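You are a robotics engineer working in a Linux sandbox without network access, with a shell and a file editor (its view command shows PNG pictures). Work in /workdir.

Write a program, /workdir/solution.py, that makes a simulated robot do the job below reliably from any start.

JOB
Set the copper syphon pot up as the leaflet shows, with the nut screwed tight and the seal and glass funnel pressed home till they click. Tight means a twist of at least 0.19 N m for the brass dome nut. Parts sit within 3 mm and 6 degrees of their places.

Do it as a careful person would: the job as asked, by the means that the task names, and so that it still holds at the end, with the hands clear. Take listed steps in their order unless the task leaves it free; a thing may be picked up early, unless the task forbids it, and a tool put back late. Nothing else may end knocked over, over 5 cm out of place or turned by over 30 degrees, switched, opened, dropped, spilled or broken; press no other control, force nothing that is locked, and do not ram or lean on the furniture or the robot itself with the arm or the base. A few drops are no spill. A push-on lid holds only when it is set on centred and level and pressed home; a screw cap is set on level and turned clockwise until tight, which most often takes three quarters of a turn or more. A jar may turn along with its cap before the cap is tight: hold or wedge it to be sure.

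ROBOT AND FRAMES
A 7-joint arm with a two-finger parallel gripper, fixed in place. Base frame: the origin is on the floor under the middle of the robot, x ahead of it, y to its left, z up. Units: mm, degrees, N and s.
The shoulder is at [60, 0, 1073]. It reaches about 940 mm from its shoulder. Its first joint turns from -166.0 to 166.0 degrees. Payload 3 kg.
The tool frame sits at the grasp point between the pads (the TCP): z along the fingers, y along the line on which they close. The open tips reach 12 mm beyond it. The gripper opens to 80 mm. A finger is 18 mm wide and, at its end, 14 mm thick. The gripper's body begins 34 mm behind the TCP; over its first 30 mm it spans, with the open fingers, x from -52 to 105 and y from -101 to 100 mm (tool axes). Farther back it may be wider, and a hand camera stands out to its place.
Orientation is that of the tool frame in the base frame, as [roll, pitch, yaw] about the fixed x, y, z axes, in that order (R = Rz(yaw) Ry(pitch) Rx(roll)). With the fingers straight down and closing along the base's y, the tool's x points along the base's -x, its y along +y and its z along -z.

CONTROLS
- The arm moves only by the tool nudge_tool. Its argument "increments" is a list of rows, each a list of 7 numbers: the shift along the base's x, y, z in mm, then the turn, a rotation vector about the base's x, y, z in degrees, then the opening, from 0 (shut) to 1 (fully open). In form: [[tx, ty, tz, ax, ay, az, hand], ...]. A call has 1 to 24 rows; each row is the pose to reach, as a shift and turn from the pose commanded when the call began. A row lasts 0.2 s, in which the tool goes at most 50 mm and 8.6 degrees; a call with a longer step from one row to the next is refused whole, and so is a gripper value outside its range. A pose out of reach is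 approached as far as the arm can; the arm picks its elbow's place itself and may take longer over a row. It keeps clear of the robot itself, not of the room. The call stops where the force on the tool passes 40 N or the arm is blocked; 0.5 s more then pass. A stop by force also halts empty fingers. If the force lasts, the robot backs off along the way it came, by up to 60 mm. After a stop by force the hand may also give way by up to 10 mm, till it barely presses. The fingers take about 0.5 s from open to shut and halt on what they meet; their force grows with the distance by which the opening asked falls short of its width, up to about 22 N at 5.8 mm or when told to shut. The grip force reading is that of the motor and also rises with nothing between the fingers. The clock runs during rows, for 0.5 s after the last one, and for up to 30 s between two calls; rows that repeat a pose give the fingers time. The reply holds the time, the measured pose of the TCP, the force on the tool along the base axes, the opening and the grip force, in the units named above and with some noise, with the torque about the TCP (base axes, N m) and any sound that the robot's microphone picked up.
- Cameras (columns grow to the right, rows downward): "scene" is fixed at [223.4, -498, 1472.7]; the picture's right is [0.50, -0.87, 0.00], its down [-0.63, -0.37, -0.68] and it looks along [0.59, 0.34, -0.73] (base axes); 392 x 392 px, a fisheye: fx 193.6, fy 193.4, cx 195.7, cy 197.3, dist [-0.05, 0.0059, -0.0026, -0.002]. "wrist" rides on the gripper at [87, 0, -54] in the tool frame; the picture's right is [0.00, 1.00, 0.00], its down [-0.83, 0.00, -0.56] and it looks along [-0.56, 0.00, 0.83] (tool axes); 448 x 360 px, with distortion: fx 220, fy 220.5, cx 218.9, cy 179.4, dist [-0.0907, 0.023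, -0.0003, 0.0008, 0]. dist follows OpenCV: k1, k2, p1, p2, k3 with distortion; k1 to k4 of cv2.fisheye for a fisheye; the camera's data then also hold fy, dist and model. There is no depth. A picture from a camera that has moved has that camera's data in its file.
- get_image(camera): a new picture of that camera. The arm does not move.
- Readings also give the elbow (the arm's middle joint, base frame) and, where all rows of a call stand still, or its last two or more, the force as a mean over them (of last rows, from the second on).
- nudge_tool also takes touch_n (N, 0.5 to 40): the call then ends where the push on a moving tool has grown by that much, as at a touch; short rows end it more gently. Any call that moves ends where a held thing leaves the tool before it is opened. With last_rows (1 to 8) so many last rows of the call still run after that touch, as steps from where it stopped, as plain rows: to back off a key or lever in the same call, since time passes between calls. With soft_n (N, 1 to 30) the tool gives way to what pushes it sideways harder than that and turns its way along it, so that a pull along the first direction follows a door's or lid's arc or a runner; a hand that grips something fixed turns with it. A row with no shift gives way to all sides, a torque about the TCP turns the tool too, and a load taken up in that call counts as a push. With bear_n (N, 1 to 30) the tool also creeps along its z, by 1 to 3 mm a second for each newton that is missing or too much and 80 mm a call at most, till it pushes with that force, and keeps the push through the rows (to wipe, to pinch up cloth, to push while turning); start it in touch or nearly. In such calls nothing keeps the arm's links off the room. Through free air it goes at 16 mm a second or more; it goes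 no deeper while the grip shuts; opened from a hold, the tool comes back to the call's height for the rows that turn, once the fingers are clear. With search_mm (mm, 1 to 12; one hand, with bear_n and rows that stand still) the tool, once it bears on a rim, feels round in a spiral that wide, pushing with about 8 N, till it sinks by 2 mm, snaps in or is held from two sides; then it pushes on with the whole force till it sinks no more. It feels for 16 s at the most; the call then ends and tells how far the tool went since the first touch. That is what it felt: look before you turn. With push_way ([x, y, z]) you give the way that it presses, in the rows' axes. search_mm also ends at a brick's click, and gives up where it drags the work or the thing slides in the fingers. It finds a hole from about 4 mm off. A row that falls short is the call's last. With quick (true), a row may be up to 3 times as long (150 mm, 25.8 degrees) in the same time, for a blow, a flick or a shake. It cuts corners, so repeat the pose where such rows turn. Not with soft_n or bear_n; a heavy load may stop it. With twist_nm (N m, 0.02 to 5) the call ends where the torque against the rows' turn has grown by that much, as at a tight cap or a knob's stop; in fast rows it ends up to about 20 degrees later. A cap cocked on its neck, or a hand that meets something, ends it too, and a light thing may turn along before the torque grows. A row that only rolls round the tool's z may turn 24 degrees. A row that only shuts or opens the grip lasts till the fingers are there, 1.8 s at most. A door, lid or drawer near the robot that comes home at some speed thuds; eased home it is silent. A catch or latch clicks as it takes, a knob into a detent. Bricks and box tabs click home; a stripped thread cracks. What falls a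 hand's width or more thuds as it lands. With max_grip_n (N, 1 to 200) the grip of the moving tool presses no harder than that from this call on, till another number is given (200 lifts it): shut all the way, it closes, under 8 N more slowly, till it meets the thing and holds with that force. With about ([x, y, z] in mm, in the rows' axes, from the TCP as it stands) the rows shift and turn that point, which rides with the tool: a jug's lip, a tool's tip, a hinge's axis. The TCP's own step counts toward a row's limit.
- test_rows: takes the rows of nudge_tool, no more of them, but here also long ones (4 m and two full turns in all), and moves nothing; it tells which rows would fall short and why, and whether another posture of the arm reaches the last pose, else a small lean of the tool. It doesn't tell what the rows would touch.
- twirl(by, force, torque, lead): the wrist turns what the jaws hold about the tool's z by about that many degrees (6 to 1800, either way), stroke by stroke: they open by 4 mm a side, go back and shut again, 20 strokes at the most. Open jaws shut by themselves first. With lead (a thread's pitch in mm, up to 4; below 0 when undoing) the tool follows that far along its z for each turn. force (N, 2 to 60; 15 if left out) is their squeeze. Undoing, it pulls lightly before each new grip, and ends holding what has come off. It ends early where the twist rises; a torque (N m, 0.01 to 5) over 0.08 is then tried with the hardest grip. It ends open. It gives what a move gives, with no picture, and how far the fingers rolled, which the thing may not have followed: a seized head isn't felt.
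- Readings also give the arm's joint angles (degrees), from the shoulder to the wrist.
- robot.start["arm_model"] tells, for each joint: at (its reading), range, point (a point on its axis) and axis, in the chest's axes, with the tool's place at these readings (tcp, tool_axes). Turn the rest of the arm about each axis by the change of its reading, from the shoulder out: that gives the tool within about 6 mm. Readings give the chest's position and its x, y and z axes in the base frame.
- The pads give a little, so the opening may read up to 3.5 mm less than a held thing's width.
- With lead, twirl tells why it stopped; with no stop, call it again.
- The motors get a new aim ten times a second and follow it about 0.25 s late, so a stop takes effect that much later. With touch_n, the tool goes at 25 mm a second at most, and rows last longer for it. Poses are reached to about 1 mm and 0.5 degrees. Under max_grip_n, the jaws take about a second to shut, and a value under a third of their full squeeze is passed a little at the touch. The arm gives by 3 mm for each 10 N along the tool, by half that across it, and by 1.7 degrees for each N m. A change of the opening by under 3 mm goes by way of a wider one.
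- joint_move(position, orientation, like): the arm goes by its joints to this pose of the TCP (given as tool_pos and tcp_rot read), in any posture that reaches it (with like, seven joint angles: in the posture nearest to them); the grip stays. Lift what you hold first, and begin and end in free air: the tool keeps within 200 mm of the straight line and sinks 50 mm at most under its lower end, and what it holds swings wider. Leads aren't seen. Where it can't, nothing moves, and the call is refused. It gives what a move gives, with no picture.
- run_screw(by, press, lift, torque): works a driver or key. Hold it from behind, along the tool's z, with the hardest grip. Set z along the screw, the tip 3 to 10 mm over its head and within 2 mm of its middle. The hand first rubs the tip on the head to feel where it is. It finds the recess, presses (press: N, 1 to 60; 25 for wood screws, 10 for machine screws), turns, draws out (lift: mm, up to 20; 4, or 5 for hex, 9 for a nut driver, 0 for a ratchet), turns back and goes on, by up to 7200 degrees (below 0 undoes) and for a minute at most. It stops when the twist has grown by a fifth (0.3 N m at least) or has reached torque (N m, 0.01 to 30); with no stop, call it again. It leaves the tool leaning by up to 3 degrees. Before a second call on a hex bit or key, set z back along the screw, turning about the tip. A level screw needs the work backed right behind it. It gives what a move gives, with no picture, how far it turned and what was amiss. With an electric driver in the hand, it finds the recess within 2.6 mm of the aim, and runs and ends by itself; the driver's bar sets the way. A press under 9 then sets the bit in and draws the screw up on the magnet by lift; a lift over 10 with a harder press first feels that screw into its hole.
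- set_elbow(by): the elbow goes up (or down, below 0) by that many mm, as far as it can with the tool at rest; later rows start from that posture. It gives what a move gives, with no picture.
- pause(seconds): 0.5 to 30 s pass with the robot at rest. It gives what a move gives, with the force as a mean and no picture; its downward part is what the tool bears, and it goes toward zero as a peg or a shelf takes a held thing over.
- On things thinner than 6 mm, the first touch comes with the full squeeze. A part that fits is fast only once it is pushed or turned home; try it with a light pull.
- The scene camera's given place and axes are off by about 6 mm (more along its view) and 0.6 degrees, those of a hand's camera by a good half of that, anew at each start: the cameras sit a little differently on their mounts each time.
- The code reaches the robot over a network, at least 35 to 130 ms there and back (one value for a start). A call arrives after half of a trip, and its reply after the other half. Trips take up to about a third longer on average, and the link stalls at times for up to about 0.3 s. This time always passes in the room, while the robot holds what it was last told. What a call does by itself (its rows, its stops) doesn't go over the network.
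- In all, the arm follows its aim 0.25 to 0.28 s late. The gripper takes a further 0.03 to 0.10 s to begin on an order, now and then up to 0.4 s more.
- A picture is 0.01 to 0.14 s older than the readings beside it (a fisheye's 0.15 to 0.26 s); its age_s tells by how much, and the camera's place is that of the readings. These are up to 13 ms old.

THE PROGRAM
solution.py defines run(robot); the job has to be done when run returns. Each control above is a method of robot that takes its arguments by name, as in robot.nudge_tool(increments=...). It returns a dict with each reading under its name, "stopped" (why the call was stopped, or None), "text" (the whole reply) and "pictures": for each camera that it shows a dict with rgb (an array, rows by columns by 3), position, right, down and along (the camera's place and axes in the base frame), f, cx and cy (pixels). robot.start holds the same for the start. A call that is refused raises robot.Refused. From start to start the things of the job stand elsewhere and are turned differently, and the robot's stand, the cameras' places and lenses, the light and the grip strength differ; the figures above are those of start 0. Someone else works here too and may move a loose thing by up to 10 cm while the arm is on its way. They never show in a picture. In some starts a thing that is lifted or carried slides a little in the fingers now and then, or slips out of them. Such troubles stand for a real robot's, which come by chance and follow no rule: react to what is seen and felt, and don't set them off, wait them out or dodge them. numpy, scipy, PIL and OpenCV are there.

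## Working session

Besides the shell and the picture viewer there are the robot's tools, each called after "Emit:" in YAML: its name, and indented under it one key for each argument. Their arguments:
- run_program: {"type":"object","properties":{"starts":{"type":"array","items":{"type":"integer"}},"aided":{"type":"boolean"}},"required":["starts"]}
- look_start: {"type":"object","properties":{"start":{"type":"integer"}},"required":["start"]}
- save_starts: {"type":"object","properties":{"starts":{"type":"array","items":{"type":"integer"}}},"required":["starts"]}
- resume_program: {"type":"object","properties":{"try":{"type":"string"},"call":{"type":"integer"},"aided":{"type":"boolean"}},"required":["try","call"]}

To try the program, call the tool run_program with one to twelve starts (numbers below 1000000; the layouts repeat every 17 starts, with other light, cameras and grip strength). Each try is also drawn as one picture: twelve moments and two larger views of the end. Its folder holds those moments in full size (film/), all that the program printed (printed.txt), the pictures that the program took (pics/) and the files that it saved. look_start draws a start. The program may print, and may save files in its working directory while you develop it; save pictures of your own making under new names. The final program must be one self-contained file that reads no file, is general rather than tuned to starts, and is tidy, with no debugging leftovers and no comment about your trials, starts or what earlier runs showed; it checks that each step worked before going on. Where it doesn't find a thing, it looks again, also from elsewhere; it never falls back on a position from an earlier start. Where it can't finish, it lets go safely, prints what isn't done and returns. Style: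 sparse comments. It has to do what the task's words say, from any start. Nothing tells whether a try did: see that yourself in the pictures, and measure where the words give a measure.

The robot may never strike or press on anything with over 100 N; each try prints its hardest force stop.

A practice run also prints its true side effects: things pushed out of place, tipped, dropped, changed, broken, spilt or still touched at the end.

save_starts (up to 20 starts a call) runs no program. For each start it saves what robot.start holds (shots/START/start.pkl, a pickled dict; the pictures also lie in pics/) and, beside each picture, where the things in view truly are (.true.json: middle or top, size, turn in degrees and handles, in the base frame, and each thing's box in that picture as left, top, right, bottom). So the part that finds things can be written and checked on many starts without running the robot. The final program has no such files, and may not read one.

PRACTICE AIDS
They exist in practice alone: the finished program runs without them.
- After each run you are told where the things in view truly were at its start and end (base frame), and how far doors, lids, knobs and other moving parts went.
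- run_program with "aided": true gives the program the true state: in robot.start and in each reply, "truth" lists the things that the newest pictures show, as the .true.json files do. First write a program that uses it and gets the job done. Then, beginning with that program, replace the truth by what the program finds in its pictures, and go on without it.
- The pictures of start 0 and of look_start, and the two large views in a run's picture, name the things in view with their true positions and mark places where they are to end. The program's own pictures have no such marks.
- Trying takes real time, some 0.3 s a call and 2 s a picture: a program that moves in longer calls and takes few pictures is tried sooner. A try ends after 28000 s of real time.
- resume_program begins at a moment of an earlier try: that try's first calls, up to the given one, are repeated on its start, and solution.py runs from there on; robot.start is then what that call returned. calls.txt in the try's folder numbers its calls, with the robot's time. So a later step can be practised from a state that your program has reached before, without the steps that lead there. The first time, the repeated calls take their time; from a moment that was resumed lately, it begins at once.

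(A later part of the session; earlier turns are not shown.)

```bash
cd /workdir; ls; ls runs | tail -20; wc -l src/*; cat src/80_run.py
```

```text
__pycache__
dev
pics
runs
shots
solution.py
src
start0
tmp
039_start81
039_start82
039_start83
039_start84
039_start85
040_start80
041_start101
041_start97
042_start101
042_start86
042_start87
042_start88
042_start89
042_start90
042_start91
042_start92
042_start93
042_start94
042_start95
042_start96
  256 src/10_geometry.py
   58 src/20_parts.py
  181 src/30_vision.py
   54 src/35_calibration.py
  115 src/40_body.py
  113 src/50_arm.py
  136 src/60_bench.py
  225 src/65_scout.py
  168 src/70_job.py
  358 src/80_run.py
 1664 total


# ---------------------------------------------------------------- the job

TIGHT, PITCH = 0.19, 1.25  # the nut: N m, and mm a turn
PRESSED = ("seal", "funnel")
PEGGED = ("filter", "stirrer")  # Drawn askew, they would lift the board.
GENTLY = (2, 0.7)  # N and mm a row: a hard touch on the funnel would lever it out of its seal


class Job(Planner):
    def __init__(self, robot):
        super().__init__(robot)
        self.done, self.way_out = [], []
        self.grip = self.origin = self.lost_at = None

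    def pick(self, step):
        arm, name = self.arm, step.name
        for _ in range(5):
            _, self.grip, stops = self.plan(step)
            if stops is None:
                raise Trouble("there is no room to take hold")
            arm.opening, before = self.grip.wide, self.places[name]
            self.travel(*stops)
            if not self.check(name, [arm.look()]):
                self.seek(name)
            elif apart(before, self.places[name])[0] < 4:
                break
        else:
            raise Trouble("it does not stay in its place")
        grip = self.grip
        ready, grasp, *away = self.pick_stops(step, grip, facing(stops[1]))
        arm.settle(ready)
        self.way_out = [ready]
        if arm.feel(backed(grasp, 3), 4, 5):
            raise Trouble("the open hand met something")
        arm.settle(grasp)
        if grip.play:  # The first squeeze turns a flat part square to the pads.
            arm.grip(0)
            arm.grip(grip.wide)
        arm.grip(0)
        if abs(arm.width - grip.width + 0.7) > 3:
            raise Trouble("the fingers did not close on it")
        self.origin = self.as_gripped(step, grip, grasp)
        self.hold = inv(arm.tool) @ self.origin
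        self.hold[1, 3] = (inv(grasp) @ self.origin)[1, 3]
        self.held, arm.holding = name, True
        del self.places[name]
        view = arm.look()
        self.hold = inv(view.tool) @ self.fit_level(name, view.tool @ self.hold, [view], 0.7, 1)[0]
        if name in PEGGED and arm.feel(raised(grasp, 20), 2, 3):
            arm.go(grasp)
            self.set_free(self.origin)
            self.way_out = [ready]
            raise Trouble("it jams in the board")
        self.way_out = []
        arm.go(*away, step=12)

    def set_down(self, step):
        arm = self.arm
        stops = self.plan_set_down(step, self.grip, self.origin, self.hold)[1]
        if stops is None:
            raise Trouble("there is no room to stand it up")
        self.travel(*stops)
        arm.settle(raised(stops[1], 18), 1)
        self.way_out = stops[:1]
        arm.feel(raised(stops[1], -1), 2.5)
        self.let_go(arm.tool @ self.hold)
        if not self.inspect(step.name, self.places[step.name]):
            self.seek(step.name)

    def fetch(self, step):
        """Gets the part into the hand; if it has fallen over or is hemmed in, it is first stood up in the open."""
        for _ in range(5):
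            if not self.held:
                self.pick(step)
            if self.grip in step.grips:
                return
            self.set_down(step)
        raise Trouble("it will not stand up")

    def measure_hold(self, view):
        """Follows a part that has slid or swung between the pads; the stirrer, seen edge-on, would mislead."""
        if self.held == "stirrer":
            return
        T = view.tool @ self.hold
        options = dict(R=turn(z=facing(view.tool)), pivot=apply(inv(self.hold), (0, 0, self.grip.back)))
        share = self.fit(self.held, T, [view], (0.1, 0.1, 0.1), (0.1, 0.1, 0.1), reaches=(1.5, 1.5), **options)[1]
        for shift, turns in (((0.05, 0.15, 3), (0, 0, 0)), ((0.3, 0.3, 3), (0.7, 4, 1))):
            fits = [self.fit(self.held, raised(T, -slide), [view], shift, turns, reaches=(6, 4, 3, 2, 1.5), **options)
                    for slide in (0, 4, 8)]
            best, best_share = max(fits, key=lambda option: option[1])
            if best_share > max(1.13 * share + 0.02, 0.25):
                self.hold, share = inv(view.tool) @ best, best_share

    def carry_along(self, before):
        """The stand is loose on the table, and what is built on it goes along."""
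        for name in self.done:
            self.places[name] = self.places["stand"] @ inv(before) @ self.places[name]

    def follow(self, name, view):
        """Measures a part of the pot anew, and tells how well it shows."""
        before = self.places[name]
        after, share = self.fit_level(name, before, [view], 1, 0.7, reaches=(5, 3, 2, 1.5))
        if share > SURE:
            self.places[name] = after
            if name == "stand":
                self.carry_along(before)
        return share

    def line_up(self, step, spin):
        view = self.arm.look()
        self.measure_hold(view)
        if max(self.follow(name, view) for name in dict.fromkeys(("stand", step.onto))) < 0.2:
            raise Trouble("the stand is not where it was")
        return self.place_stops(step, self.hold, spin)[:-1]

    def shortfall(self, step):
        """How far the held part is above its seat."""
        return (self.arm.tool @ self.hold)[2, 3] - self.seat(step)[2, 3]

    def place(self, step):
        arm = self.arm
        stops = self.plan_place(step, self.grip, self.hold)[1]
        if stops is None:
            raise Trouble("there is no room to set it in")
        spin = heading((inv(self.seat(step)) @ stops[-2] @ self.hold)[:3, 0])
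        self.travel(*stops)
        *above, home = self.line_up(step, spin)
        self.way_out = above[::-1]
        mouth = min(step.rise, step.entry + 7)
        if len(above) > 1 or step.rise - mouth > 15:
            arm.settle(above[0], 0.8)
            if arm.feel(above[-1], 4, 5) or arm.feel(raised(home, mouth), 3, 5):
                raise Trouble("it met something on the way in")
            home = self.line_up(step, spin)[-1]
        arm.settle(raised(home, mouth))
        arm.feel(raised(home, -8), *(GENTLY if step.onto == "funnel" else (3, 2)))
        self.reach_depth(step)
        if step.name == "nut":
            self.screw(step)
        if step.name in PRESSED or step.onto == "funnel":
            self.click_home(step.name)
        if step.name in ("globe", "seal"):
            self.centre()
        self.release(step)

    def reach_depth(self, step):
        arm, depth = self.arm, step.depth
        if self.shortfall(step) > depth - 1:
            self.measure_hold(arm.look())
        if step.onto == "funnel":
            above = raised(arm.tool, 3)
            for shift in ((-1.5, 0, 0), (1.5, 0, 0), (0, 1.5, 0), (0, -1.5, 0), (-3, 0, 0), (3, 0, 0)):
                if self.shortfall(step) > depth:
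                    arm.go(raised(arm.tool, 3), step=2)
                    arm.settle(shifted(above, turn(z=facing(above)) @ shift))
                    arm.feel(raised(arm.tool, -self.shortfall(step) - 5), *GENTLY)
        else:
            if self.shortfall(step) > depth - 0.7:
                arm.bear(3)
            if self.shortfall(step) > depth:
                arm.bear(6, search_mm=3)
            if self.shortfall(step) > depth:
                arm.feel(raised(arm.tool, -self.shortfall(step) - 5), 3)
        if self.shortfall(step) > depth + step.slack:
            raise Trouble("it does not go in")

    def centre(self):
        """The globe has some play in the fork, and belongs over the hearth."""
        arm = self.arm
        arm.ease()
        miss = (self.places["stand"] @ pose((*HEARTH, 0)) - arm.tool @ self.hold)[:3, 3] * [1, 1, 0]
        arm.nudge([shifted(arm.tool, unit(miss) * min(0.55 * norm(miss), 1.8))] * 2)

    def click_home(self, name):
        """Presses till the seal and the funnel have clicked, giving way to what holds the part askew."""
        arm, wanted = self.arm, len({*PRESSED} & {*self.done, name})
        for force in (5, 5, 5, 7, 7, 7, 10, 10, 13):
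            if arm.clicks >= wanted:
                return
            arm.bear(force)
            if arm.clicks < wanted:
                twist = np.array(arm.reply["moment"]) * [1, 1, 0]
                foot = (arm.tool @ self.hold)[:3, 3] + UP * {"seal": 11, "funnel": 98}.get(self.held, 0)
                move = np.r_[np.clip(arm.force[:2] / 3, -0.5, 0.5), 0, np.clip(8 * twist, -0.8, 0.8)]
                arm.nudge([raised(moved(arm.tool, move, foot), force / 4)] * 2)
        if arm.clicks < wanted:
            raise Trouble("it does not click home")

    def screw(self, step):
        arm = self.arm
        arm.bear(5)
        arm.roll(-np.clip(arm.chain.range[6, 1] - 20 - arm.joints[6], 0, 120), 8, bear_n=6)
        arm.ease()
        self.set_free(self.seat(step))
        self.tighten(step)

    def tighten(self, step):
        arm, seated, twist = self.arm, apply(self.seat(step), self.grip.point), 0
        for _ in range(4):
            arm.call("twirl", by=1000, force=20, torque=0.22, lead=PITCH)
            arm.opening = self.grip.wide
            if arm.stopped:
                break
            arm.settle(pose((*seated[:2], max(arm.tool[2, 3], seated[2] + 2)), arm.tool[:3, :3]))
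        before = self.places["stand"]
        for _ in range(4):
            self.clasp(step)
            for _ in range(3):  # The jaws open in mid-turn: a hand that stops shut springs back and loosens the nut.
                if apart(before, self.places["stand"])[1] < 3:
                    arm.roll(-100, 5, opening=self.grip.wide)
                    self.clasp(step)
            for _ in range(10):
                arm.roll(-3, 2)
                twist = max(twist, arm.reply["moment"][2])
                if twist > TIGHT + 0.015:
                    return
        if twist < 0.7 * TIGHT:
            raise Trouble("it does not get tight")
        if twist < TIGHT:
            print(f"nut: the pads slip on it at {twist:.2f} N m, so no more could be measured")

    def clasp(self, step):
        """Takes the nut dead centre; off centre, the hand would crank the stand round."""
        arm = self.arm
        if arm.opening < self.grip.wide:
            arm.grip(self.grip.wide)
        R = aim(facing(arm.tool) + arm.joints[6] + 30)
        arm.go(pose(apply(self.seat(step), self.grip.point), R))
        if self.follow("stand", arm.look()) < SURE:
            raise Trouble("the stand is not where it was")
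        arm.settle(pose(apply(self.seat(step), self.grip.point), R), 0.7)
        arm.grip(0)
        if abs(arm.width - self.grip.width) > 3.5:
            raise Trouble("it is not on the post")
        if norm(arm.force[:2]) > 1.5:
            arm.nudge([shifted(arm.tool, arm.force * [0.4, 0.4, 0])] * 2)

    def set_free(self, place):
        self.places[self.held], self.held, self.way_out, self.arm.holding = place, None, [], False

    def let_go(self, place):
        arm = self.arm
        arm.ease()
        if self.held:
            self.set_free(place)
        arm.grip(min(80, self.grip.width + 8))
        arm.go(backed(arm.tool, 55), step=15)

    def sits(self, step, views):
        resting = self.seat(step) @ step.droop
        place = self.settle_on(step.name, [resting], views, 1.5)
        good = place is not None and apart(place, resting)[0] < 3 and apart(place, resting)[1] < 6
        self.places[step.name] = place @ inv(step.droop) if good else self.seat(step)
        return good

    def release(self, step):
        self.let_go(self.seat(step))
        view = self.arm.look()
        self.follow("stand", view)
        if step.name == "nut":  # It has pulled the fork arm level, and turned it within its play.
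            fits = [self.fit("fork arm", self.places["stand"] @ pose((*POST, 190), turn(z=spin)), [view],
                             (0.3, 0.3, 0), (0, 0, 2), pivot=np.zeros(3)) for spin in (-2.5, 0, 2.5)]
            self.places["fork arm"] = max(fits, key=lambda fit: fit[1])[0]
        if not self.sits(step, [view]) and step.name not in ("nut", *PRESSED):
            self.lost_at = self.seat(step)
            raise Trouble("it does not sit in its place")

    def put_back(self, step):
        arm, home = self.arm, self.origin @ inv(self.hold)
        lifted = raised(home, step.lift)
        self.travel(*[backed(lifted, 70)] * self.grip.level, lifted, home, backed(home, 55))
        arm.go(lifted, step=12)
        arm.settle(lifted)
        arm.feel(raised(home, -8), 3)
        self.let_go(self.origin)

    def back_out(self):
        arm, way = self.arm, self.way_out
        if self.held and not arm.holding:
            self.lost_at = arm.tool @ self.hold
            self.set_free(self.origin)
        if self.grip and not self.held:
            arm.grip(max(arm.opening, self.grip.wide))
        self.way_out = []
        if way:
            arm.go(*way, step=12)

    def regroup(self, step, afresh):
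        """Gets clear and looks again; tells whether the part turns out to be in its place."""
        name = step.name
        self.back_out()
        if self.held and afresh:
            self.put_back(step)
        before = self.places["stand"]
        self.seek("stand")
        self.carry_along(before)
        if self.held:
            return False
        seat, last = self.seat(step), self.places[name] if self.lost_at is None else self.lost_at
        if norm((last - seat)[:2, 3]) < 30:
            views = self.seek(name, seat[:3, 3], [seat @ step.droop, raised(seat, 7)])
        else:
            views = self.seek(name, last[:3, 3])
        self.lost_at = None
        if apart(self.places[name], seat)[0] > 12:
            return False
        if name == "nut":
            self.places[name] = seat
            *stops, _ = self.pick_stops(step, self.grip, heading(seat[:2, 3]))
            self.travel(*stops)
            self.arm.go(raised(stops[1], 5), step=12)
            self.tighten(step)
            self.release(step)
            return True
        if name in PRESSED:
            return self.arm.clicks > PRESSED.index(name)
        return self.places[name][2, 3] < seat[2, 3] + 5 and self.sits(step, views)

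    def do(self, step):
        for attempt in range(6):
            try:
                if not (attempt and self.regroup(step, afresh=attempt == 3)):
                    self.fetch(step)
                    self.place(step)
                self.done.append(step.name)
                return
            except (Trouble, Slipped) as trouble:
                print(f"{step.name}: {trouble}")
        raise Failure(f"the {step.name} would not go in its place")

    def withdraw(self):
        """Leaves nothing in the hand, and the hand clear of the work."""
        arm = self.arm
        self.back_out()
        if self.held:
            self.put_back(STEPS[len(self.done)])
        for T in self.bench.perches(arm.tool, arm.joints, self.load()):
            way = self.bench.route(arm.tool, arm.joints, [T], self.load())
            if way:
                return arm.go(*way)


def run(robot):
    job = Job(robot)
    try:
        job.survey()
        for step in STEPS:
            job.do(step)
        print("The syphon pot is set up.")
    except Failure as failure:
        print(f"Stopped: {failure}. Not done: {', '.join(step.name for step in STEPS[len(job.done):])}.")
    for _ in range(3):
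        try:
            return job.withdraw()
        except Failure as failure:
            print(f"Withdrawing: {failure}")
```

```bash
cd /workdir; cat src/50_arm.py; cat src/70_job.py
```

```text
# ---------------------------------------------------------------- moving the arm

class Failure(Exception):
    """The job cannot go on."""


class Trouble(Failure):
    """A step did not go as it should, and may be tried again."""


class Slipped(Failure):
    """The hand lost what it held."""


class Arm:
    def __init__(self, robot):
        self.robot, self.chain = robot, Chain(robot.start)
        self.holding, self.clicks = False, 0
        self.note(robot.start)
        self.opening = self.width
        camera = robot.start["pictures"]["wrist"]
        axes = Rotation.from_matrix(np.array([camera["right"], camera["down"], camera["along"]]).T)
        self.mount = inv(self.tool) @ pose(camera["position"], axes.as_matrix())

    def note(self, reply):
        self.reply, self.stopped = reply, reply["stopped"] or ""
        self.tool = pose(reply["tool_pos"], Rotation.from_euler("xyz", reply["tcp_rot"], degrees=True).as_matrix())
        self.width, self.joints = reply["width"], np.array(reply["joint angles"])
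        self.force = np.array(reply.get("mean force", reply["wrist_force"]))
        sounds = str(reply.get("heard"))
        self.clicks += sounds.count("snap") + sounds.count("click") - sounds.count("pop")
        if self.holding and (self.width < 1.5 or "left the tool" in self.stopped):
            self.holding = False
            raise Slipped("it slipped out of the fingers")

    def call(self, control, **arguments):
        try:
            self.note(getattr(self.robot, control)(**arguments))
        except self.robot.Refused as refusal:
            raise Trouble(f"the robot refused a move: {refusal}") from refusal

    def rows(self, poses):
        hand = float(np.clip(self.opening / 80, 0, 1))
        return [[*(T[:3, 3] - self.tool[:3, 3]).tolist(), *rotvec(T[:3, :3] @ self.tool[:3, :3].T).tolist(), hand]
                for T in poses]

    def nudge(self, poses, **options):
        self.call("nudge_tool", increments=self.rows(poses), **options)

    def go(self, *stops, step=45.0, **options):
        poses = [T for A, B in zip((self.tool, *stops), stops) for T in stride(A, B, step, 7.5, eased=True)]
        for k in range(0, len(poses), 22):
            self.nudge(poses[k:k + 22], **options)
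            if self.stopped:
                raise Trouble("the arm was stopped: " + self.stopped)
        distance, angle = apart(self.tool, stops[-1])
        if distance > 8 or angle > 4:
            raise Trouble("the arm fell short")

    def swing(self, q):
        """Changes posture in short legs, so that the hand's way is known."""
        for leg in np.linspace(self.joints, q, int(abs(q - self.joints).max() / 50) + 2)[1:]:
            T = self.chain.forward(leg)[0]
            angles = Rotation.from_matrix(T[:3, :3]).as_euler("xyz", degrees=True)
            self.call("joint_move", position=T[:3, 3].tolist(), orientation=angles.tolist(), like=leg.tolist())

    def settle(self, T, within=0.45):
        for _ in range(4):
            miss = T[:3, 3] - self.tool[:3, 3]
            if norm(miss[:2]) < within and abs(miss[2]) < 1.5 * within and apart(T, self.tool)[1] < 0.4:
                break
            goal = shifted(T, -miss * min(0.4, 0.35 / max(norm(miss), 0.1)))  # Small moves overshoot.
            self.nudge(stride(self.tool, goal, 5, 2) + [goal])

    def feel(self, T, force, step=2.0):
        """Moves toward T till something pushes back; tells whether it did."""
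        while norm(T[:3, 3] - self.tool[:3, 3]) > 1.5:
            poses = stride(self.tool, T, step)
            self.nudge(poses[:24], touch_n=force)
            if self.stopped or len(poses) <= 24:
                break
        return bool(self.stopped)

    def bear(self, force, **options):
        self.nudge([self.tool] * 8, bear_n=force, push_way=[0, 0, -1], **options)

    def ease(self):
        for _ in range(5):
            if self.force[2] < 1.5:
                break
            self.nudge([raised(self.tool, self.force[2] / 3)] * 3)

    def roll(self, degrees, count, opening=None, **options):
        """Turns about the upright; the last row may set a new opening."""
        rows = self.rows([pose(self.tool[:3, 3], turn(z=degrees * (k + 1) / count) @ self.tool[:3, :3]) for k in range(count)])
        if opening:
            self.opening, rows[-1][6] = opening, opening / 80
        self.call("nudge_tool", increments=rows, **options)

    def grip(self, opening, **options):
        self.opening = opening
        self.nudge([self.tool] * 3, **options)

    def weigh(self):
        self.call("pause", seconds=0.8)
        return self.force

    def look(self):
        self.weigh()
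        picture = self.robot.get_image(camera="wrist")["pictures"]["wrist"]
        return View(picture, self.tool, self.width, self.mount)


# ---------------------------------------------------------------- the steps

class Grip:
    """A way to hold a part: where, how wide it is there, the hand's lean and, unless it is round, the hand's yaws."""

    def __init__(self, point, width, lean, back=0.0, yaws=None, play=0):
        self.point, self.width, self.lean, self.back, self.yaws, self.play = point, width, lean, back, yaws, play
        self.level = lean <= -55
        self.wide = min(80, width + (10 if self.level else 18))


def grips(height, width, *leans, **options):
    return [Grip((0, 0, height), width, lean, **options) for lean in leans]


class Step:
    """One panel of the leaflet: a part is drawn `lift` upward and lowered by `rise` onto a point of another part.

    It begins to engage `entry` above that point, and is in once it is within `depth`, at worst `slack` more.
    """

    def __init__(self, name, onto, seat, lift, rise, entry, ways, depth=2, slack=0, droop=np.eye(4)):
        self.name, self.onto, self.seat, self.grips, self.droop = name, onto, seat, ways, droop
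        self.lift, self.rise, self.entry, self.depth, self.slack = lift, rise, entry, depth, slack


FORK_DROOP = moved(np.eye(4), (0, 0, 0, 0, 16, 0), np.array([12.8, 0, 0]))  # till the nut holds it level
STEPS = [
    Step("burner", "stand", (*HEARTH, 13), 40, 25, 6, grips(24, 56, 15, 22)),
    Step("wick holder", "burner", (0, 0, 24), 22, 30, 13, grips(29, 22, -60, -65, -55, back=4)),
    Step("snuffer", "wick holder", (0, 0, 24), 40, 30, 15, grips(17, 20, 10, 20)),
    Step("windscreen", "burner", (0, 0, 24), 40, 68, 8, grips(46, 56.8, 15, 22)),
    Step("fork arm", "stand", (*POST, 190), 45, 38, 19,
         [Grip((20.2, 0, 12.8), 68.3, 0, yaws=(90, -90)), Grip((30, 0, 12.8), 18, 0, yaws=(0, 180))], droop=FORK_DROOP),
    Step("nut", "stand", (*POST, 199), 45, 30, 10, grips(15, 25.6, 0), depth=8.7),
    Step("globe", "fork arm", (76, 0, -91), 60, 12.5, 7, grips(113, 56, 15, 22, 30), depth=4),
    Step("seal", "globe", (0, 0, 101), 40, 30, 10, grips(24.7, 42, 0), depth=9),
    Step("funnel", "seal", (0, 0, -78), 115, 118, 98, grips(200, 72, 22, 30), depth=9),
    Step("filter", "funnel", (0, 0, 105), 45, 125, 10, grips(96.5, 13, 12)),
    Step("lid", "funnel", (0, 0, 203), 40, 25, 5, grips(29, 16, 12, 20)),
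    Step("stirrer", "stand", (*TUBE, 18), 40, 60, 42, grips(120, 4, 40, 50, 60, back=8, yaws=(0, 180), play=45), slack=14),
]
ASKEW = 25  # A part that leans more is stood up before it is used.
SIDEWAYS = {"globe": 90, "stirrer": 60}


class Planner(Scout):
    """Chooses how to take hold of a part and how to bring it home."""

    def rate(self, step, grip, stops, width, spent=0):
        strain = max(self.arm.chain.stretch(T) for T in stops)
        if strain > 712:
            return -99.0
        room = 18
        for T in (*stops[1:], *(blend(stops[0], stops[1], share) for share in (0, 0.6, 0.8))):
            room = min(room, self.bench.room(T, width, step.name)) if room > 0 else room
        spent += abs(wrap(facing(stops[1]) - heading(stops[1][:2, 3]) - 180 * grip.level))
        return room - 0.02 * spent - 0.15 * max(0, strain - 690) if room > 0.5 else -99.0

    def pick_stops(self, step, grip, yaw):
        place = self.places[step.name]
        askew = turn(*unit(np.cross(UP, place[:3, 2])) * tilt(place) * (tilt(place) < ASKEW))
        grasp = backed(pose(apply(place, grip.point), askew @ aim(yaw, grip.lean)), grip.back)
        lifted = raised(grasp, step.lift)
        return [backed(grasp, 80), grasp, lifted, backed(lifted, 70)] if grip.level else [backed(grasp, 55), grasp, lifted]

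    def plan_pick(self, step, grip):
        place = self.places[step.name]
        outward = heading(place[:2, 3] - self.arm.chain.shoulder[:2])
        if grip.yaws:
            choices = [(heading(place[:3, 0 if tilt(place) < ASKEW else 2]) + yaw + off, 5 * abs(off))
                       for yaw in grip.yaws for off in range(-grip.play, grip.play + 1, 5)]
        else:
            choices = [(outward + off, 0) for off in (range(132, 229, 3) if grip.level else range(-108, 200, 6))]
        options = [(self.pick_stops(step, grip, yaw), spent) for yaw, spent in choices]
        return self.bench.best([(self.rate(step, grip, stops, grip.wide, spent), stops) for stops, spent in options])

    def seat(self, step):
        return self.places[step.onto] @ pose(step.seat)

    def place_stops(self, step, hold, spin):
        home = self.seat(step) @ pose(R=turn(z=spin)) @ inv(hold)
        stops = [raised(home, step.rise), home, backed(home, 55)]
        if step.name in SIDEWAYS:
            stops.insert(0, shifted(stops[0], SIDEWAYS[step.name] * self.seat(step)[:3, 0]))
        return stops

    def plan_place(self, step, grip, hold):
        spins = {"fork arm": [0], "stirrer": [0, 180]}.get(step.name, range(0, 360, 12))
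        options = [self.place_stops(step, hold, spin) for spin in spins]
        short = 4 if step.name == "globe" else 1  # The fingertips may meet the fork just before the collar does.
        return self.bench.best([(self.rate(step, grip, [raised(T, short) for T in stops], grip.width + 6), stops)
                                for stops in options])

    def as_gripped(self, step, grip, grasp):
        place = self.places[step.name]
        return pose(place[:3, 3], turn(z=facing(grasp))) if grip.play else place

    def plan(self, step):
        """The grip that leaves most room both where the part stands and where it goes."""
        best, place = (-50, None, None), self.places[step.name]
        for grip in step.grips if tilt(place) < ASKEW else ():
            merit, stops = self.plan_pick(step, grip)
            if merit > best[0]:
                merit = min(merit, self.plan_place(step, grip, inv(stops[1]) @ self.as_gripped(step, grip, stops[1]))[0])
                best = max(best, (merit, grip, stops), key=lambda option: option[0])
            if best[0] > 7:
                break
        if best[2] is None and step.name in RESTS:
            for grip in self.moving_grips(step) if tilt(place) < ASKEW else self.righting_grips(step):
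                merit, stops = self.plan_pick(step, grip)
                if stops and self.plan_set_down(step, grip, place, inv(stops[1]) @ place)[1]:
                    return merit, grip, stops
        return best

    def moving_grips(self, step):
        """Leaning grips, to get a part out of a tight corner."""
        return [Grip(grip.point, grip.width, lean, 4, grip.yaws) for lean in (30, -30, 42, -42, 52, -52) for grip in step.grips]

    def most_upright(self, name, place, hold):
        """How a fallen part is best laid down on the level z = 0: the hand's pose, the part's slant, and what that settles to."""
        shape, now = SHAPES[name], min(RESTS[name], key=lambda rest: abs(rest - tilt(place)))
        hand = pose(R=turn(z=90 - heading(hold[1, :3]))) @ inv(hold)
        for slant in sorted(range(-180, 181, 4), key=abs) if abs(hold[1, 2]) < 0.3 else ():
            rest = next(rest for rest, most in RESTS[name].items() if abs(slant) <= most)
            T = shape.lying(slant, 0) @ hand
            if rest <= min(now, abs(slant) + 2) and headroom(T) > -2:
                return raised(T, max(0, -headroom(T))), abs(slant), rest
        foot = (*apply(place, shape.middle)[:2], apply(place, shape.hull)[:, 2].min())
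        return shifted(place, -np.array(foot)) @ inv(hold), now, now

    def righting_grips(self, step):
        """Grips on a fallen part, first those with which it can be set down most upright, last those that only move it."""
        place, shape, found = self.places[step.name], SHAPES[step.name], []
        r, z = shape.core.outline.a.T
        low, high = z[r > r.max() - 0.3].min(), z[r > r.max() - 0.3].max()
        waist, floor = np.arange(low, high + 0.1, 0.5)[:, None] * UP, apply(place, shape.hull)[:, 2].min()
        head_down = tilt(place) > 172
        for side, lean in itertools.product((0,) if head_down else (0, 180), range(-54, 41, 4)):
            options = []
            for height, back in itertools.product(np.arange(low - 10, high + 10, 2), range(0, 11, 2)):
                grip = Grip((0, 0, height), 2 * r.max(), lean, back, None if head_down else (side,))
                grasp = self.pick_stops(step, grip, heading(place[:3, 2]) + side)[1]
                hold = inv(grasp) @ place
                on_pad = (abs(apply(hold, waist)[:, [0, 2]] - (0, 3)) < 7.5).all(1).sum() / min(len(waist), 24)
                if on_pad > 0.4 and headroom(grasp) > floor and shape.distance(apply(inv(hold), PALM_SKIN)).min() > 3:
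                    _, slant, rest = self.most_upright(step.name, place, hold)
                    options.append((rest + 0.4 * max(slant - rest, 6) - 10 * min(on_pad, 1) + 0.02 * abs(lean), grip))
            found += sorted(options, key=lambda option: option[0])[:1]
        length = np.ptp(apply(place, shape.hull)[:, :2] @ unit(place[:2, 2]))
        by_the_ends = [Grip(shape.middle, length, lean, 4, (90, -90)) for lean in (0, 20, -20) if abs(tilt(place) - 90) < 22]
        return [grip for _, grip in sorted(found, key=lambda option: option[0])] + by_the_ends

    def plan_set_down(self, step, grip, place, hold):
        """A free place on the table, between those where parts have stood."""
        home, _, rest = self.most_upright(step.name, place, hold)
        options, skin = [], apply(home @ hold, SHAPES[step.name].hull)
        spots = [(a + b) / 2 for a, b in itertools.combinations_with_replacement(self.homes, 2)]
        spots.sort(key=lambda spot: -sum(self.bench.gap(spot + points, [step.name]) for points in (skin + 14 * UP, 60 * UP[None])))
        for spot, spin in itertools.product(spots[:10], range(0, 360, 20)):
            T = pose(spot, turn(z=spin))
            if self.bench.gap(apply(raised(T, 14), skin), [step.name]) > 12:
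                stops = [raised(T @ home, 45), T @ home, backed(T @ home, 55)]
                away = abs(wrap(heading((T @ home @ hold)[:3, 2]) - heading(-spot)))  # The next grip comes from its top.
                options.append((self.rate(step, grip, stops, grip.width + 8, 3 * away * (rest > 0)), stops))
        return self.bench.best(options)
```

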